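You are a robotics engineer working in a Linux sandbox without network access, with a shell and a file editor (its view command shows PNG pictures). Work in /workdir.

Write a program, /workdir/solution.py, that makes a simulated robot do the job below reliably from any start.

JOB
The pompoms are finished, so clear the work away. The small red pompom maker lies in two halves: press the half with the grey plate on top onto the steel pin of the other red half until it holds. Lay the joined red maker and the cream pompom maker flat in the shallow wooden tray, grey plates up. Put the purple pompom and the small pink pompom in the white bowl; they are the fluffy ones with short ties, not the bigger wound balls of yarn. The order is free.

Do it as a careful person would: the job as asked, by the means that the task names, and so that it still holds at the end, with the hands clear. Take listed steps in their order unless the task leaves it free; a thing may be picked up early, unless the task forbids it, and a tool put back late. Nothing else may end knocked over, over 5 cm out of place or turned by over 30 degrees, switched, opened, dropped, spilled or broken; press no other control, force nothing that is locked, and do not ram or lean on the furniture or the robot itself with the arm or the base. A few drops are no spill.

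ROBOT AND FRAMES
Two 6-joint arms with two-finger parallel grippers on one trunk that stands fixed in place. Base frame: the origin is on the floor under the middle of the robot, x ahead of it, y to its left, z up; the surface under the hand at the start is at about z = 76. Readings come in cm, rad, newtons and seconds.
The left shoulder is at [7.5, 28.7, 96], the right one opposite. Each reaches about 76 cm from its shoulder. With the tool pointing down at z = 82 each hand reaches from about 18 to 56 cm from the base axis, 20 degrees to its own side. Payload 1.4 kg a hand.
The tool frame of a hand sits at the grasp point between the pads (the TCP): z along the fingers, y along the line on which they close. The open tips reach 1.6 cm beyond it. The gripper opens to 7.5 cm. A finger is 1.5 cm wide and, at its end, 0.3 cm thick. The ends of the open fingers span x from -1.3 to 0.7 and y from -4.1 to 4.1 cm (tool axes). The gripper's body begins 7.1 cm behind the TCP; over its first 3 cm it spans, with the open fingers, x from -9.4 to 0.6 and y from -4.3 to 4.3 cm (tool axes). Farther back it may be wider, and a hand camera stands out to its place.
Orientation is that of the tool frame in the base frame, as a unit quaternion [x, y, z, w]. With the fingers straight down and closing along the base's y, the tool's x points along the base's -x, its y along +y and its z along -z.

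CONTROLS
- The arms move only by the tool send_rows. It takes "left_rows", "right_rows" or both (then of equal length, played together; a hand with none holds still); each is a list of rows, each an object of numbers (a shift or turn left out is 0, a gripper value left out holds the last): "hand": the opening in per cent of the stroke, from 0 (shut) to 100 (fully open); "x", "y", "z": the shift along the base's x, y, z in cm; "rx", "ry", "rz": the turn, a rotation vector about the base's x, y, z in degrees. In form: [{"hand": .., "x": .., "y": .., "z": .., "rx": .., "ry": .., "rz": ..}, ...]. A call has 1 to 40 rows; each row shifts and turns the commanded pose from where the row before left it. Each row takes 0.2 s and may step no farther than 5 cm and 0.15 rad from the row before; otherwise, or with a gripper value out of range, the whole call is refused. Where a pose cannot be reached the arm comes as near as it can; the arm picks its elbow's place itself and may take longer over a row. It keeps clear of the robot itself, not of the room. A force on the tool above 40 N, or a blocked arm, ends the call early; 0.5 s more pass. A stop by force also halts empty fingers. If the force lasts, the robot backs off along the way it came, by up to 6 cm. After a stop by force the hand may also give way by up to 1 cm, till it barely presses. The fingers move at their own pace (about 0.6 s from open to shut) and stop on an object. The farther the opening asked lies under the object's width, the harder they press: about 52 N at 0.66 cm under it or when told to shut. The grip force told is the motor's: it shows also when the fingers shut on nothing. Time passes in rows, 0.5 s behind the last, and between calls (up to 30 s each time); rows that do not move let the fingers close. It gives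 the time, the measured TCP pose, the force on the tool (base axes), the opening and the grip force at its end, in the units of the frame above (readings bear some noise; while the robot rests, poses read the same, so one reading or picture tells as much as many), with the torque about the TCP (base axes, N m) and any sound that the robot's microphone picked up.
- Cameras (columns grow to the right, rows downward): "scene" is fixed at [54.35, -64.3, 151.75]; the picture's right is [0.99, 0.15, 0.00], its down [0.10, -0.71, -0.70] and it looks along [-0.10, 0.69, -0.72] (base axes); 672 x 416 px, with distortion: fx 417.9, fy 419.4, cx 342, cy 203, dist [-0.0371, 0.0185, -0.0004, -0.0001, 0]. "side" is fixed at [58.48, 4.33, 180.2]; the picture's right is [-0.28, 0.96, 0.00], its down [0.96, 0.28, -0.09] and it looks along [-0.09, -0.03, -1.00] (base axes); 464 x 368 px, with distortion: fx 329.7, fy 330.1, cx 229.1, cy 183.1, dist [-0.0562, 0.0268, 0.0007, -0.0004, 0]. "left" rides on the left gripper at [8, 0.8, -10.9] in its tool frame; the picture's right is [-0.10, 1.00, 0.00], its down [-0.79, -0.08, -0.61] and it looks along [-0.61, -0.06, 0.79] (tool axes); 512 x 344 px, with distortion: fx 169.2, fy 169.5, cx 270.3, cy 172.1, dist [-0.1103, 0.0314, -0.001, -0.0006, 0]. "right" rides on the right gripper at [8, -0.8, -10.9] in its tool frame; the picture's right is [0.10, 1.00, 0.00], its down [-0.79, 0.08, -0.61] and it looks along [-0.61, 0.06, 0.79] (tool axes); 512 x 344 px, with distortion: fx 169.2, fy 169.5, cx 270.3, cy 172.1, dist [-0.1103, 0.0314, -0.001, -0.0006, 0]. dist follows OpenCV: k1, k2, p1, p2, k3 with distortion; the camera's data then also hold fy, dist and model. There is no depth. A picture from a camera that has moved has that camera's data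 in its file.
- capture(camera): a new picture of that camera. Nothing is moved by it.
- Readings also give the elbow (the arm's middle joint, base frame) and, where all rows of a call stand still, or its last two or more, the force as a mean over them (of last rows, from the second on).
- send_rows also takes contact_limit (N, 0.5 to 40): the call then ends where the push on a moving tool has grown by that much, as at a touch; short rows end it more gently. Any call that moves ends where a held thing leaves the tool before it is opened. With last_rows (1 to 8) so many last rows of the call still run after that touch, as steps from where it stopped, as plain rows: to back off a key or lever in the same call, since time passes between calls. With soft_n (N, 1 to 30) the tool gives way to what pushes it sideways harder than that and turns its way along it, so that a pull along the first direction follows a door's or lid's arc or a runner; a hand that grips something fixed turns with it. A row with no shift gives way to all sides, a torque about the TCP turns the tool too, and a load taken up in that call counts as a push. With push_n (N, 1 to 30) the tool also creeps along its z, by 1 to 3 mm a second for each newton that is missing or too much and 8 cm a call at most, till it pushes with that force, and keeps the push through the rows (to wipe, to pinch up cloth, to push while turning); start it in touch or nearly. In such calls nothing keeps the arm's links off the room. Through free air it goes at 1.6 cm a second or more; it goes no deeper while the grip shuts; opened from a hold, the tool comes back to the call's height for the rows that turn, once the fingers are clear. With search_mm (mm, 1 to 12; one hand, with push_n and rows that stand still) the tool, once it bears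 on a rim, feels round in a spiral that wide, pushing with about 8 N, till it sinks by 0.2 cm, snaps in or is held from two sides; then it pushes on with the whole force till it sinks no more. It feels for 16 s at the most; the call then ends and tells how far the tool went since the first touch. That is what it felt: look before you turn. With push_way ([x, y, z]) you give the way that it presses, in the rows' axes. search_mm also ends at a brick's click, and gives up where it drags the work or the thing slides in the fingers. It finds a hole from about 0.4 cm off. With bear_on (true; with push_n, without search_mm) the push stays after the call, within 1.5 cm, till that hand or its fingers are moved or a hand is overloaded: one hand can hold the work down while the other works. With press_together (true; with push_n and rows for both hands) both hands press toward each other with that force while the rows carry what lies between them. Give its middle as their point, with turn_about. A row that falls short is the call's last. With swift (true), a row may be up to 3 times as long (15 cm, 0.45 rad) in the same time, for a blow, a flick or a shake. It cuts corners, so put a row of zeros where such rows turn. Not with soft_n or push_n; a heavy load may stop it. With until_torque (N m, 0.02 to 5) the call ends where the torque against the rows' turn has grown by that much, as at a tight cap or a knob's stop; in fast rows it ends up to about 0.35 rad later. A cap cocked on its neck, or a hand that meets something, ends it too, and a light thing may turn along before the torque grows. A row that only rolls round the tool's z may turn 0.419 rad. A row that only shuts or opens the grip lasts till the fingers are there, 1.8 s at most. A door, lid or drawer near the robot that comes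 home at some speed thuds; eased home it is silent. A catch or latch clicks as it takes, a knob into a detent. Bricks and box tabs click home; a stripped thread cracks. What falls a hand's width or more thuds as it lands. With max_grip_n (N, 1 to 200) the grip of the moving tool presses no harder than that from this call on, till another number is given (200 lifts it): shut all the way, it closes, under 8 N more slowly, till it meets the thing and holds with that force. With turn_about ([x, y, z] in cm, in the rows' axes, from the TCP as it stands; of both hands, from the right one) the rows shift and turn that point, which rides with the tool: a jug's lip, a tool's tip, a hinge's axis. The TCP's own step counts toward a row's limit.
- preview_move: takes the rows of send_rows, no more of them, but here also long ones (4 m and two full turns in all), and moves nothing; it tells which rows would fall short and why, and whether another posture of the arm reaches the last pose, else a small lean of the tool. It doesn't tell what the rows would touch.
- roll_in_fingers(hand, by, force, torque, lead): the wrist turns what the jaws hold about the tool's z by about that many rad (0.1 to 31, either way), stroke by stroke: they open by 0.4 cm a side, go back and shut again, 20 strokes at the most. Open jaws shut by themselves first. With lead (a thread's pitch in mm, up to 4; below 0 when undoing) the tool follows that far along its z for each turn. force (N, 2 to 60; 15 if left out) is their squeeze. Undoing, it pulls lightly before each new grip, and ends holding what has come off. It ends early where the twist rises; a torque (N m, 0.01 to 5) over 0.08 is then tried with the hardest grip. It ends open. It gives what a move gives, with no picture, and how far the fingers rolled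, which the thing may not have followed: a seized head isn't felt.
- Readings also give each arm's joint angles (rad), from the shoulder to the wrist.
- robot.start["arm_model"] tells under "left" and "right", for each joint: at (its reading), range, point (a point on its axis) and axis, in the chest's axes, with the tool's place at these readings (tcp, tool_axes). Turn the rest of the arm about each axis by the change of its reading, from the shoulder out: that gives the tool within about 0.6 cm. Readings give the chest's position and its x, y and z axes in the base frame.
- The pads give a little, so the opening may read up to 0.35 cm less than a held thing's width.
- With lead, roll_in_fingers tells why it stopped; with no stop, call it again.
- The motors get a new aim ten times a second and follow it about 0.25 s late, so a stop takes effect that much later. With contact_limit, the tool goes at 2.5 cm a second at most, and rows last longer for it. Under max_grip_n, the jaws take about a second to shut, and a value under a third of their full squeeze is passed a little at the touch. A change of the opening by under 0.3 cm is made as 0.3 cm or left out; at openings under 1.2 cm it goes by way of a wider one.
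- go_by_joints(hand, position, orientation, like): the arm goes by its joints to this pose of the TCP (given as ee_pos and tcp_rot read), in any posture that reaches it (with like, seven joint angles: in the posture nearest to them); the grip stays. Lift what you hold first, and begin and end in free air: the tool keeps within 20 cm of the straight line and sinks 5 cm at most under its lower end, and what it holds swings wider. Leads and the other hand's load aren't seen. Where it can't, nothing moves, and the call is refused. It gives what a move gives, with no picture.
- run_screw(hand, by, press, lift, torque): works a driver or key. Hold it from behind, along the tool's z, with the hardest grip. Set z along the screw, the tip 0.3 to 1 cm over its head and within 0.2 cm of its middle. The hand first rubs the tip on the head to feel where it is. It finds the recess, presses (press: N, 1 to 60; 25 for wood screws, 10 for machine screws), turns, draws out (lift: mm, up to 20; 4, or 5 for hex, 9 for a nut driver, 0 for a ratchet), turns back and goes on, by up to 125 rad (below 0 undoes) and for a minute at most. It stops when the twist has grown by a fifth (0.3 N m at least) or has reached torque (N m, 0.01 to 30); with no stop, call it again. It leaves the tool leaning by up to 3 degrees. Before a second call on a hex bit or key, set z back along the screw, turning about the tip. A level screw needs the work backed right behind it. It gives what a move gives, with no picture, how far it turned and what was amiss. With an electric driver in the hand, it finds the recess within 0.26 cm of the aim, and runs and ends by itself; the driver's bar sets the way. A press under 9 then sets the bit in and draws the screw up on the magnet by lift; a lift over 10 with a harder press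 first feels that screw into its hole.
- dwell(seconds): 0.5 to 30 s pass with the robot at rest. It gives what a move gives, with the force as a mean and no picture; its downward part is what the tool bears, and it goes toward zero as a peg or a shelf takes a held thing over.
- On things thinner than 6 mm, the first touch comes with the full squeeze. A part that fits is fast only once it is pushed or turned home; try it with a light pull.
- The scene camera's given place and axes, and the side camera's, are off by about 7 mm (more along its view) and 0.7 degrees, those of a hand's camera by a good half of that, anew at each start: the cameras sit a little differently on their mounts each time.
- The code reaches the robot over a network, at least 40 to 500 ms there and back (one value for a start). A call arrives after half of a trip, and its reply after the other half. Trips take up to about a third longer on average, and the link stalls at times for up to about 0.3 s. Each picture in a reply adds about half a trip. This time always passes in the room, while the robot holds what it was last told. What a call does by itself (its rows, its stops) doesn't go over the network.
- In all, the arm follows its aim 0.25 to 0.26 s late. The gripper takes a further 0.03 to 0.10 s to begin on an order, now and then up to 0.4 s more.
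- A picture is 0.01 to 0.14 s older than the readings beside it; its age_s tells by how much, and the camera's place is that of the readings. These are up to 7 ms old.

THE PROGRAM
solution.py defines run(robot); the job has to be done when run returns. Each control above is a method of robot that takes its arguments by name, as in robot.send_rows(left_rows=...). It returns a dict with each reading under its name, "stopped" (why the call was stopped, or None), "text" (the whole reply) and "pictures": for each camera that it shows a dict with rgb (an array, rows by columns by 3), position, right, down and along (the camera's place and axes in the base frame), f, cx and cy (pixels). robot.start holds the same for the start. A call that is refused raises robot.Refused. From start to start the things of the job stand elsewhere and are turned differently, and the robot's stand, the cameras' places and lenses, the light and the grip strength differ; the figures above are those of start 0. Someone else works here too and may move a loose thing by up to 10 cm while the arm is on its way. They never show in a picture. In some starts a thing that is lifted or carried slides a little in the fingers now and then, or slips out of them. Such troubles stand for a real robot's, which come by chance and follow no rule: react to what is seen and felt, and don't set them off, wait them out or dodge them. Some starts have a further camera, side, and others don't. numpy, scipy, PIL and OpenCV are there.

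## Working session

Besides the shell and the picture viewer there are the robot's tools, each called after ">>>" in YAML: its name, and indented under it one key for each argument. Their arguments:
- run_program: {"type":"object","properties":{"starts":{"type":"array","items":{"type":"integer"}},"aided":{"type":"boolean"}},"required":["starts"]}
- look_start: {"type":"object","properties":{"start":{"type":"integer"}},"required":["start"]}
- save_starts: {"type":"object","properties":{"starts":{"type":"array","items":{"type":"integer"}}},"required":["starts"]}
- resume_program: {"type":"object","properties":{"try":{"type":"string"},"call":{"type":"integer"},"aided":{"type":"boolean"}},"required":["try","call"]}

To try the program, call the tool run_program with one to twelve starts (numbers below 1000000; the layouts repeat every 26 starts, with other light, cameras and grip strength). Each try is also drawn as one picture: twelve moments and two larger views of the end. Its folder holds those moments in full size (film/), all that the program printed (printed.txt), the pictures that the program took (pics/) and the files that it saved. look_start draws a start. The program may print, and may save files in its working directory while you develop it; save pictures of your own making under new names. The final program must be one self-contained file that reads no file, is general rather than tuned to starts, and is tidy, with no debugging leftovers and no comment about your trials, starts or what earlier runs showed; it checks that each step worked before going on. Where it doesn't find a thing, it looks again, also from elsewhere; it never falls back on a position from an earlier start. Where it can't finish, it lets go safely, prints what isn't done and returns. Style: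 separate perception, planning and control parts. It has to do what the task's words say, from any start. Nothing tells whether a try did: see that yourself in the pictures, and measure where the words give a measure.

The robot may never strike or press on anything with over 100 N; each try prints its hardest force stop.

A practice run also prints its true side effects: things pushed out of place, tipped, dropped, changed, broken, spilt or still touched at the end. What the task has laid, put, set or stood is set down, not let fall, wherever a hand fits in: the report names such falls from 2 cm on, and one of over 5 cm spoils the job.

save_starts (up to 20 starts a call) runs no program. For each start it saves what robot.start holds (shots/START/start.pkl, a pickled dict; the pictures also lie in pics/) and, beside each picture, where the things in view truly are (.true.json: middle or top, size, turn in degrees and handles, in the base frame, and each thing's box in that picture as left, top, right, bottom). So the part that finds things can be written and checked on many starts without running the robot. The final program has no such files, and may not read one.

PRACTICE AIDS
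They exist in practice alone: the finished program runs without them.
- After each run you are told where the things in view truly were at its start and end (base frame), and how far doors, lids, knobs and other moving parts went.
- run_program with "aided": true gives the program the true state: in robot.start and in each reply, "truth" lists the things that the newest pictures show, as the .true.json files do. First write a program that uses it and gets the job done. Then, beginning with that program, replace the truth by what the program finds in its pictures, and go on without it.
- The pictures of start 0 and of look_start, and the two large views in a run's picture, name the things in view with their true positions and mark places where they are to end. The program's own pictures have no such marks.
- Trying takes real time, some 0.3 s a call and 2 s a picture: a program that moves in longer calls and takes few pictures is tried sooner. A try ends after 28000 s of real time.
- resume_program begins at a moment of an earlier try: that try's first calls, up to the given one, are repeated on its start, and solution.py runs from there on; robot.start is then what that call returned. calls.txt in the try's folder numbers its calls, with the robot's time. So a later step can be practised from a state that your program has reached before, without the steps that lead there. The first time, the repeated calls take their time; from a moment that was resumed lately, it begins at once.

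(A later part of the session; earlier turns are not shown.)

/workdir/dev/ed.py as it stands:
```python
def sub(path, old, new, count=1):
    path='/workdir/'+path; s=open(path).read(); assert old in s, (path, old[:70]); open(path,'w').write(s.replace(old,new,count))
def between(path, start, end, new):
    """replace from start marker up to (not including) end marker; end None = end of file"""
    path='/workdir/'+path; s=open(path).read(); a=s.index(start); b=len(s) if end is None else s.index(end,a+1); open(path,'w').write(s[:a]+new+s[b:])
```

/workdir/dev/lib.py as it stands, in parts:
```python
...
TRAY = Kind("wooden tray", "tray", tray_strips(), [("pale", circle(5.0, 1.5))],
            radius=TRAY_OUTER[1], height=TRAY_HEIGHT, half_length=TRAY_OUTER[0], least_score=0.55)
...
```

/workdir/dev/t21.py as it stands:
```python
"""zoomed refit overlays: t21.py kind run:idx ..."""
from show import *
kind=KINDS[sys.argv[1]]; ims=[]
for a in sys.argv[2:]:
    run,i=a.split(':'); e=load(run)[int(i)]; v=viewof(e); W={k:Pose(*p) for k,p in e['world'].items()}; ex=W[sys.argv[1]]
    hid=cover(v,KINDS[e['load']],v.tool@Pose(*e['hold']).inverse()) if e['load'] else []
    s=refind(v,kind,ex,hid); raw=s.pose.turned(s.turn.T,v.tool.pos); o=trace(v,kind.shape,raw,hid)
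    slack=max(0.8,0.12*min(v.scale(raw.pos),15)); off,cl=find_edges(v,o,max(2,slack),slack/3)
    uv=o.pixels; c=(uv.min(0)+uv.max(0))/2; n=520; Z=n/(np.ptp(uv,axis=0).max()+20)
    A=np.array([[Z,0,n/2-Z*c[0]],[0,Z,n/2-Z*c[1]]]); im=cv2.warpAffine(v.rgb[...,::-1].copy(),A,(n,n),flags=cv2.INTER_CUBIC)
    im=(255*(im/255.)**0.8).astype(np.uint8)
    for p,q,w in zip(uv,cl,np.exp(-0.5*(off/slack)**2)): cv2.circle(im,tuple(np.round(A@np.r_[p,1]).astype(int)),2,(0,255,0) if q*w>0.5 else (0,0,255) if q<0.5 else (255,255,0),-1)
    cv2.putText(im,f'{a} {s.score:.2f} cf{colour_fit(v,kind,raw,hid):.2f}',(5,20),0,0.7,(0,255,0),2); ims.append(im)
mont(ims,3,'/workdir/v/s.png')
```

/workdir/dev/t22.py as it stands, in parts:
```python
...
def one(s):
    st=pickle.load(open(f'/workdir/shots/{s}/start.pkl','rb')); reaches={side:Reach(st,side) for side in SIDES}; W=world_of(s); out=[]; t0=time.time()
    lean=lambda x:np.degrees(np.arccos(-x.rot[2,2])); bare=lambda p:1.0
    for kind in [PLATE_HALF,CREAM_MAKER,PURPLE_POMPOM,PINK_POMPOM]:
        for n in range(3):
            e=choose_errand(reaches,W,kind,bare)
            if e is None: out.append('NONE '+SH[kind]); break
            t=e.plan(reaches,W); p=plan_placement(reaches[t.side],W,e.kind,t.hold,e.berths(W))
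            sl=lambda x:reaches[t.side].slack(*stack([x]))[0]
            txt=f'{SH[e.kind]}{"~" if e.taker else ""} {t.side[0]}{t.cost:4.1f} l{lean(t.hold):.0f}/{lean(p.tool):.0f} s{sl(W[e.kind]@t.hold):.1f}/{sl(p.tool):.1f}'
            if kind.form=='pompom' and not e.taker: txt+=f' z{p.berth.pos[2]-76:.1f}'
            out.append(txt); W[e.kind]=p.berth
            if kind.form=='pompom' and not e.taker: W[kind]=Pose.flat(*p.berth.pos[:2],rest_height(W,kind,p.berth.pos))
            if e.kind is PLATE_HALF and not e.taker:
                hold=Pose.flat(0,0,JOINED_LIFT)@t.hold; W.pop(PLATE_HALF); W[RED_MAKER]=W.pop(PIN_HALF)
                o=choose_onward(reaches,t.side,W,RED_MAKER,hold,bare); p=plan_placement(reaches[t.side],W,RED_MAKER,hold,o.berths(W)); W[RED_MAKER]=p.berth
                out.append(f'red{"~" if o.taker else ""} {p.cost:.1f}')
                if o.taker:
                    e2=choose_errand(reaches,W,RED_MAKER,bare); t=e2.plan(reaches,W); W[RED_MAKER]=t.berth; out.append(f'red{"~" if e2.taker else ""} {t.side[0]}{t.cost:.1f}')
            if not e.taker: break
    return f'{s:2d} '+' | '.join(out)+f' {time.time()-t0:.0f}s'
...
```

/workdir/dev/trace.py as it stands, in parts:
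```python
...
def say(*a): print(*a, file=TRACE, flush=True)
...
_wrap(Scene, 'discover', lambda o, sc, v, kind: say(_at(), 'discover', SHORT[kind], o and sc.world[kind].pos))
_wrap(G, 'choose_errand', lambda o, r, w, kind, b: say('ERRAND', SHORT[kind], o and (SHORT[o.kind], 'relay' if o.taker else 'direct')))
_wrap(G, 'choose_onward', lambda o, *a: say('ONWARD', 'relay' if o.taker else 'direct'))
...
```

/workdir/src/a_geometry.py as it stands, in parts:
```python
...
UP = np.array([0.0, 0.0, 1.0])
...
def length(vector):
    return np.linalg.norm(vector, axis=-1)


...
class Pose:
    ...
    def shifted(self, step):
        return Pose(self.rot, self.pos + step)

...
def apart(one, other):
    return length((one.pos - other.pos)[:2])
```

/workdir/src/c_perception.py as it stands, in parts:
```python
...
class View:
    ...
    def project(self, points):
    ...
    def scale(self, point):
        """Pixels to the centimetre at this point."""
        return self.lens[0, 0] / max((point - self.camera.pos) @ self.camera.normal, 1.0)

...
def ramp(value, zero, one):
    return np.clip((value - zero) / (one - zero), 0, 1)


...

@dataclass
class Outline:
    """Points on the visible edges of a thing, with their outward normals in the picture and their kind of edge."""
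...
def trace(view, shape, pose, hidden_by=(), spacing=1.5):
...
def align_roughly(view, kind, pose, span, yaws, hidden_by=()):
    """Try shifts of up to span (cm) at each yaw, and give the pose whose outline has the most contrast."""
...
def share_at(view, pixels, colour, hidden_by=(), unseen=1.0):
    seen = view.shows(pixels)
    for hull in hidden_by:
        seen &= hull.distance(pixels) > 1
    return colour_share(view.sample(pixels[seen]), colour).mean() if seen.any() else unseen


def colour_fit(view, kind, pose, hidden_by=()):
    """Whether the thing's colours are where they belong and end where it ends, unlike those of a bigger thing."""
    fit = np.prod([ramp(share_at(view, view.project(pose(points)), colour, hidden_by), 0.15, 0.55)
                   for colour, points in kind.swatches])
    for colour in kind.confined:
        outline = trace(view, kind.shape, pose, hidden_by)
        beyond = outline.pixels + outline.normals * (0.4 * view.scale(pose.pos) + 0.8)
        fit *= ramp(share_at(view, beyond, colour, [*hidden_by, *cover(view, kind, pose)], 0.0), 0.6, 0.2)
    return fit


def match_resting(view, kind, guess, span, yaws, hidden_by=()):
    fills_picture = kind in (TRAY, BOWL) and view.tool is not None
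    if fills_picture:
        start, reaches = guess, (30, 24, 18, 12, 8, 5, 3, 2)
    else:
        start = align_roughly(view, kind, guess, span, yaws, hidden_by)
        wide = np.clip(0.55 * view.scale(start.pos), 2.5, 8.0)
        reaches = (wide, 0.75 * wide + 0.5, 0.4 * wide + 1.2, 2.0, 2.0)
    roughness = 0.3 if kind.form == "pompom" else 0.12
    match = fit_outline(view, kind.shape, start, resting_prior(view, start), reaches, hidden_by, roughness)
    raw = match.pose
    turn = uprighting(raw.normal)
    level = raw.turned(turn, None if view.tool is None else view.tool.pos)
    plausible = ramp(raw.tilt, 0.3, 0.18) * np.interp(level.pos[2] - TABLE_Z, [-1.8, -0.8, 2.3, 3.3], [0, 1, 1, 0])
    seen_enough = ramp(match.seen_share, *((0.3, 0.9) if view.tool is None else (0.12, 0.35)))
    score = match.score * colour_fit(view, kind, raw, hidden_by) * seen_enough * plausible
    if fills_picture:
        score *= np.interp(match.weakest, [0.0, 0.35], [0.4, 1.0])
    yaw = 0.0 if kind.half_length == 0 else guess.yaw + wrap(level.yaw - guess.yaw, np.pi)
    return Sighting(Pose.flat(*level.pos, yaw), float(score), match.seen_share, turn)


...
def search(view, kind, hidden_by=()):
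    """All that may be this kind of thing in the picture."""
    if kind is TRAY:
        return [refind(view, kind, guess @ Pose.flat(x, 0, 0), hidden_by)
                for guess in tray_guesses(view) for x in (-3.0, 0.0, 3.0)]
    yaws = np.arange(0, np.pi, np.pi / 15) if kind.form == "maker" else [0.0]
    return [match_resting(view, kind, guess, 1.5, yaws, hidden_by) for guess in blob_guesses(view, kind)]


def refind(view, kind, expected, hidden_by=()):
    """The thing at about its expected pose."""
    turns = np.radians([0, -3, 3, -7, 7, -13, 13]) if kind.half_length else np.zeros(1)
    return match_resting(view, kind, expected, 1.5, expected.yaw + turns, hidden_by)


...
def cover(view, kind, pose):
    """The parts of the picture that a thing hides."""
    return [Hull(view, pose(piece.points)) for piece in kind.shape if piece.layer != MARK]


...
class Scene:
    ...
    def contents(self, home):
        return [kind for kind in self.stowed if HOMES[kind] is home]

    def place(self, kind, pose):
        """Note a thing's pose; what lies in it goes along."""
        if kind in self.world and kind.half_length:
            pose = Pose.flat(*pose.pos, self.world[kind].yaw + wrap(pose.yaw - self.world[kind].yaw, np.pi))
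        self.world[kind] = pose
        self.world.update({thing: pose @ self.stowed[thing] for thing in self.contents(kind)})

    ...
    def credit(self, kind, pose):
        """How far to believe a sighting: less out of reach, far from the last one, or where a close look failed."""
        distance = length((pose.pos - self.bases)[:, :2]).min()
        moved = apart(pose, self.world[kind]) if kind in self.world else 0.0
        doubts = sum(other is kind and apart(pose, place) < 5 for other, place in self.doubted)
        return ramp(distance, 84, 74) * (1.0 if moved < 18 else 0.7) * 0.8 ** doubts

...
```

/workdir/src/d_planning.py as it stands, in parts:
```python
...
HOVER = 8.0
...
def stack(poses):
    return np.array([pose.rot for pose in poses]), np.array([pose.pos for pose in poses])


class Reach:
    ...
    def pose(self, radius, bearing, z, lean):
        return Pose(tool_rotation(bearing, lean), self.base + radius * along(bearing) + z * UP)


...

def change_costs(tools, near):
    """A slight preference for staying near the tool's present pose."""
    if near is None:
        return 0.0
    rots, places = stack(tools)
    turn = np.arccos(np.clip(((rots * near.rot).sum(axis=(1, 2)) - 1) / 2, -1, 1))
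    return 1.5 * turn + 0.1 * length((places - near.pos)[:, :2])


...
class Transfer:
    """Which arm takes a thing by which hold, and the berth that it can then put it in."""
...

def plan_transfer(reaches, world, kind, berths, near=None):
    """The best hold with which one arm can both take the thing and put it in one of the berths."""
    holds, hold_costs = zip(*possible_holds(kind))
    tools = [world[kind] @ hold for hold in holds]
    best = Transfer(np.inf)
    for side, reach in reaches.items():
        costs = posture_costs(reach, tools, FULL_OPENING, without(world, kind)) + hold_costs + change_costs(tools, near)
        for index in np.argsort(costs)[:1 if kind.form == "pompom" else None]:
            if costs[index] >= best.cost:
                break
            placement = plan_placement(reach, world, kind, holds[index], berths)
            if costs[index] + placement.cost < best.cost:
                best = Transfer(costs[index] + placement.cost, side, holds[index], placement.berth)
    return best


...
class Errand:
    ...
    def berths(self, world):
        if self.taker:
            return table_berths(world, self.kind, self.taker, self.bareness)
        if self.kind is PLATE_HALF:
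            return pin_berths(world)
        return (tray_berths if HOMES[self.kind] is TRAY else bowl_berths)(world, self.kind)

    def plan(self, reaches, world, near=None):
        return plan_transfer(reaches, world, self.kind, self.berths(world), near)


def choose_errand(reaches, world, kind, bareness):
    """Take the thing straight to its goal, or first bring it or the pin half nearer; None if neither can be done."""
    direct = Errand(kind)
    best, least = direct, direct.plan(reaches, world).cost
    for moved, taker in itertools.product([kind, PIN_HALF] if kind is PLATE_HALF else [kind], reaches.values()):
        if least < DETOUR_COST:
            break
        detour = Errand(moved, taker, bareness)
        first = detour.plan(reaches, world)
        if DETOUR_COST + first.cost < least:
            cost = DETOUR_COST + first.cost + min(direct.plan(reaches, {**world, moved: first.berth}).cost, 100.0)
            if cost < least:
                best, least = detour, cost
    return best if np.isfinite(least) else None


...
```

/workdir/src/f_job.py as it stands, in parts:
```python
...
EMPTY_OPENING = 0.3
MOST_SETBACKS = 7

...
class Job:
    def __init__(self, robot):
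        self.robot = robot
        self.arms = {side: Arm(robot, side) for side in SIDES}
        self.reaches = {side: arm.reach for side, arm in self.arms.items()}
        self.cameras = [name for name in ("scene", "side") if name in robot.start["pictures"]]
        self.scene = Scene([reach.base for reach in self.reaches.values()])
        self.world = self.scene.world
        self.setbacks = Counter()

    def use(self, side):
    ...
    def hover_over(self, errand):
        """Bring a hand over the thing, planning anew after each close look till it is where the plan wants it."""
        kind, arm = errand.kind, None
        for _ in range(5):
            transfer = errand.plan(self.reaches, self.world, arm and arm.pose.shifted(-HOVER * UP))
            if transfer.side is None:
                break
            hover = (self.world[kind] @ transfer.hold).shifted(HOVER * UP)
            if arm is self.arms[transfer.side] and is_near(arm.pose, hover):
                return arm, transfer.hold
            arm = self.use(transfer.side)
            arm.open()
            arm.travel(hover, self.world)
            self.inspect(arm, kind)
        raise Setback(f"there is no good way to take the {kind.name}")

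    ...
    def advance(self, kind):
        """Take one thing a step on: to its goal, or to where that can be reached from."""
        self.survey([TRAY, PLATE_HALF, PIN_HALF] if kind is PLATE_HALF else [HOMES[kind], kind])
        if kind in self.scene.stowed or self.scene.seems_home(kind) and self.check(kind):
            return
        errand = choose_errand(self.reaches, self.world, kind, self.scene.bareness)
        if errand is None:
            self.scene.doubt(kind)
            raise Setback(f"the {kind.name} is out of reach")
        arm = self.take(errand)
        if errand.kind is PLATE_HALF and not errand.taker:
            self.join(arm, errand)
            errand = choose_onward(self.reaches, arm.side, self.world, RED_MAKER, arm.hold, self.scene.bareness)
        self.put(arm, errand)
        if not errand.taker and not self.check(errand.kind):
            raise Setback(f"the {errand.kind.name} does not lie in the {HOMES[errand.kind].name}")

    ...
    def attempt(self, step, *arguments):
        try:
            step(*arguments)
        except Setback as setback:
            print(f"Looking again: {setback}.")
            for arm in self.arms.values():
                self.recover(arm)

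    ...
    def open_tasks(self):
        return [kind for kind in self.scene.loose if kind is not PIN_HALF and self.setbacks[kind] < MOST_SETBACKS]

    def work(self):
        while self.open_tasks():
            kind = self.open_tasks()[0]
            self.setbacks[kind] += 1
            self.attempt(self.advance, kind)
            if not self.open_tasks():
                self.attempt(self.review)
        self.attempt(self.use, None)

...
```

View /workdir/v/s.png

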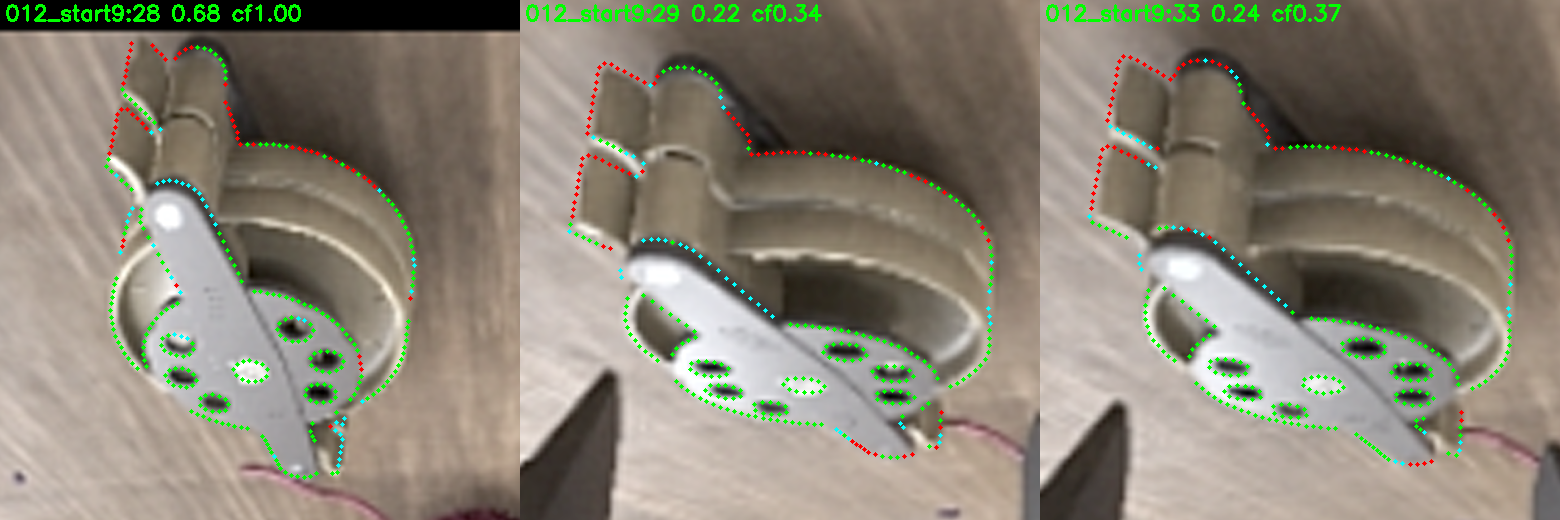

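```bash
cd /workdir/dev && python3 - <<'EOF'
from ed import *
between('src/c_perception.py','def colour_fit','def match_resting','''def colour_fit(view, kind, pose, hidden_by=()):
    """Whether the thing's colours are where they belong."""
    return np.prod([ramp(share_at(view, view.project(pose(points)), colour, hidden_by), 0.15, 0.55)
                    for colour, points in kind.swatches])


def confinement(view, kind, pose, hidden_by=()):
    """Whether the thing's colours end where it ends, unlike those of a bigger thing."""
    outline = trace(view, kind.shape, pose, hidden_by)
    beyond = outline.pixels + outline.normals * (0.4 * view.scale(pose.pos) + 0.8)
    return np.prod([ramp(share_at(view, beyond, colour, [*hidden_by, *cover(view, kind, pose)], 0.0), 0.6, 0.2)
                    for colour in kind.confined])


''')
sub('src/c_perception.py','def match_resting(view, kind, guess, span, yaws, hidden_by=()):\n','''def match_resting(view, kind, guess, yaws, hidden_by=(), wary=False):
    """The thing at about the guessed place. A wary match also rules out bigger things of the same colours."""
''')
sub('src/c_perception.py','align_roughly(view, kind, guess, span, yaws, hidden_by)','align_roughly(view, kind, guess, 1.5, yaws, hidden_by)')
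sub('src/c_perception.py','''    if fills_picture:
        score *=''','''    if wary:
        score *= confinement(view, kind, raw, hidden_by)
    if fills_picture:
        score *=''')
sub('src/c_perception.py','match_resting(view, kind, guess, 1.5, yaws, hidden_by) for','match_resting(view, kind, guess, yaws, hidden_by, wary=True) for')
sub('src/c_perception.py','match_resting(view, kind, expected, 1.5, expected.yaw','match_resting(view, kind, expected, expected.yaw')
sub('src/c_perception.py','''        distance = length((pose.pos - self.bases)[:, :2]).min()
''','''        if kind.form == "maker" and any(apart(pose, self.world[thing]) < 3 for thing in self.contents(TRAY)):
            return 0.0
        distance = length((pose.pos - self.bases)[:, :2]).min()
''')
# shunned grasps
between('src/d_planning.py','def change_costs','@dataclass\nclass Transfer','''def differences(tools, other):
    """By what angle each tool pose is turned from the other one, and how far it is shifted."""
    rots, places = stack(tools)
    return np.arccos(np.clip(((rots * other.rot).sum(axis=(1, 2)) - 1) / 2, -1, 1)), length((places - other.pos)[:, :2])


def change_costs(tools, near, shunned=()):
    """A slight preference for staying near the tool's present pose, and a strong one against grasps that failed."""
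    costs = np.zeros(len(tools))
    if near is not None:
        turn, shift = differences(tools, near)
        costs += 1.5 * turn + 0.1 * shift
    for grasp in shunned:
        turn, shift = differences(tools, grasp)
        costs += 4.0 * np.exp(-(turn / 0.25) ** 2) * (shift < 3.0)
    return costs


''')
sub('src/d_planning.py','def plan_transfer(reaches, world, kind, berths, near=None):','def plan_transfer(reaches, world, kind, berths, near, shunned):')
sub('src/d_planning.py','''    best = Transfer(np.inf)
    for side''','''    hold_costs += change_costs(tools, near, shunned)
    best = Transfer(np.inf)
    for side''')
sub('src/d_planning.py',' + hold_costs + change_costs(tools, near)',' + hold_costs')
sub('src/d_planning.py','    hold_costs += change_costs(tools, near, shunned)','    hold_costs = np.array(hold_costs) + change_costs(tools, near, shunned)')
sub('src/d_planning.py','''    def plan(self, reaches, world, near=None):
        return plan_transfer(reaches, world, self.kind, self.berths(world), near)''','''    def plan(self, reaches, world, shunned=(), near=None):
        return plan_transfer(reaches, world, self.kind, self.berths(world), near, shunned)''')
sub('src/d_planning.py','def choose_errand(reaches, world, kind, bareness):','def choose_errand(reaches, world, kind, bareness, shunned):')
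sub('src/d_planning.py','direct.plan(reaches, world).cost','direct.plan(reaches, world, shunned).cost')
sub('src/d_planning.py','detour.plan(reaches, world)','detour.plan(reaches, world, shunned)')
sub('src/f_job.py','errand.plan(self.reaches, self.world, arm and','errand.plan(self.reaches, self.world, self.shunned, arm and')
sub('src/f_job.py','choose_errand(self.reaches, self.world, kind, self.scene.bareness)','choose_errand(self.reaches, self.world, kind, self.scene.bareness, self.shunned)')
sub('src/f_job.py','''        self.setbacks = Counter()
''','''        self.attempts = Counter()
        self.grasp, self.shunned = None, []
''')
sub('src/f_job.py','self.setbacks[kind] < MOST_SETBACKS','self.attempts[kind] < MOST_ATTEMPTS')
sub('src/f_job.py','self.setbacks[kind] += 1','self.attempts[kind] += 1')
sub('src/f_job.py','MOST_SETBACKS = 7','MOST_ATTEMPTS = 9')
sub('src/f_job.py','''            hover = (self.world[kind] @ transfer.hold).shifted(HOVER * UP)
''','''            self.grasp = self.world[kind] @ transfer.hold
            hover = self.grasp.shifted(HOVER * UP)
''')
sub('src/f_job.py','''        try:
            step(*arguments)
        except Setback as setback:
            print(f"Looking again: {setback}.")
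''','''        """Run a step. After a setback, free the hands and shun the grasp that led to it."""
        self.grasp = None
        try:
            step(*arguments)
        except Setback as setback:
            print(f"Looking again: {setback}.")
            self.shunned += [self.grasp] if self.grasp else []
''')
sub('dev/trace.py',"lambda o, r, w, kind, b: say('ERRAND'","lambda o, r, w, kind, *b: say('ERRAND'")
sub('dev/t22.py',"kind,bare)\n","kind,bare,[])\n"); sub('dev/t22.py',"RED_MAKER,bare);","RED_MAKER,bare,[]);")
EOF
./build.sh dev/trace.py; python3 names.py; python3 t21.py cream 012_start9:29; sed -n 10,50p ../runs/012_start6/trace.txt
```

```text
undefined []
unused []
unused methods []
long lines []
   #36 p6 beneath 0.92 rel [-0.04  0.29  2.94] tilt 0.6 toolz 81.44 true None
   #38 p7 beneath 0.92 rel [-0.08  0.07  2.96] tilt 0.4 toolz 81.45 true None
   #51 lowered, borne True off [0.15 0.05 1.87] lag 1.7
   #51 threaded False [0.06 0.17 2.07]
   #55 p8 hangs False side 0.37 table 1.00 true None
   #57 p9 hold half [0.06 0.02 2.11] d [0.07 0.03 0.26] turn [-1.1  0.7  6.8]
   #57 p9 see pin 0.93 s0.7 [36.2  -0.15 76.09] d [-0.2 -0.3 -0.6] tilt [0.7 1. ] 
   #57 place [36.2  -0.15 77.79] cost 0.5 lean 1
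   #67 p10 beneath 0.90 rel [ 0.18 -0.15  2.75] tilt 0.2 toolz 81.11 true None
   #75 p11 beneath 0.87 rel [-0.08 -0.    2.77] tilt 0.2 toolz 81.18 true None
   #92 lowered, borne True off [0.18 0.23 1.04] lag 1.8
   #92 threaded True [-0.12  0.3   1.24]
   #98 TEXT ['heard: snap']
   #99 pressed snap=True z 79.55
   #104 p12 hold half [0.05 0.04 2.07] d [-0.01  0.02 -0.04] turn [0.3 0.8 1. ]
   #104 p12 hangs True side 0.97 table 0.01 true None
ONWARD relay
   #107 place [39.  6. 76.] cost 0.5 lean 1
   #121 lowered, borne True off [0.24 0.33 1.71] lag 1.8
#130 p16 SURVEY tray:[41.3 25. ] bowl:[ 61.  -25.9] red:[39.3  6.3] cream:[62.1  1.4] purple:[71.  -4.6] pink:[58.4 15.5] {'scene': [0.0, 0.0], 'side': [-0.0, 1.2]}
ERRAND red ('red', 'direct')
   #132 p17 see red 0.81 s1.0 [39.34  5.92 75.8 ] d [-0.  -0.3 -0.2] tilt [ 0.1 -0.3] 
   #132 grasp left lean 0 az -35
   #136 p18 see red 0.82 s1.0 [39.4   5.76 75.8 ] d [ 0.1 -0.2  0. ] tilt [ 0.  -1.3] 
   #153 shut w 4.54 F 32.3
   #155 p19 hold red [-0.68 -0.12  1.97] d [-0.09 -0.16 -0.01] turn [ 1.4 -1.  -0.1]
   #157 p20 see tray 0.87 s0.5 [41.34 24.49 75.74] d [ 0.  -0.4 -0.3] tilt [-1.8 -0.7] 
   #157 place [35.82 26.84 76.14] cost 0.1 lean 2
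   #163 lowered, borne False off [-0.38  0.02 -0.17] lag 0.1
   #174 lowered, borne True off [ 0.13 -0.06  1.41] lag 1.7
   #180 p22 see tray 0.91 s0.7 [41.44 24.18 75.69] d [ 0.1 -0.3 -0.1] tilt [-0.8 -1. ] 
   #180 p22 see red 0.90 s1.0 [35.89 26.75 76.15] d [-0.  0. -0.] tilt [0.3 0.1] 
   #180 CHECK ['red'] True
#183 p24 SURVEY tray:[41.3 24.7] bowl:[ 61.  -25.8] cream:[62.1  1. ] purple:[71. -5.] pink:[58.4 15.2] {'scene': [0.0, 0.0], 'side': [-0.0, 0.8]}
ERRAND cream ('cream', 'direct')
   #185 p25 see cream 0.75 s1.0 [62.22  1.9  76.01] d [0.1 0.9 0. ] tilt [1.5 0.8] 
   #185 grasp right lean 46 az 49
   #190 p26 see cream 0.69 s1.0 [62.12  1.84 76.  ] d [-0.1 -0.1 -0. ] tilt [-0.3 -0.2] 
   #204 shut w 6.54 F 31.9
   #209 p28 hold cream [ 0.62 -0.23  1.66] d [-0.08 -0.17  0.01] turn [ 3.8 -1.6  2.9]
   #209 p28 see tray 0.86 s0.9 [41.44 25.39 76.31] d [0.1 0.6 0.3] tilt [-0.4  0.9] 
```

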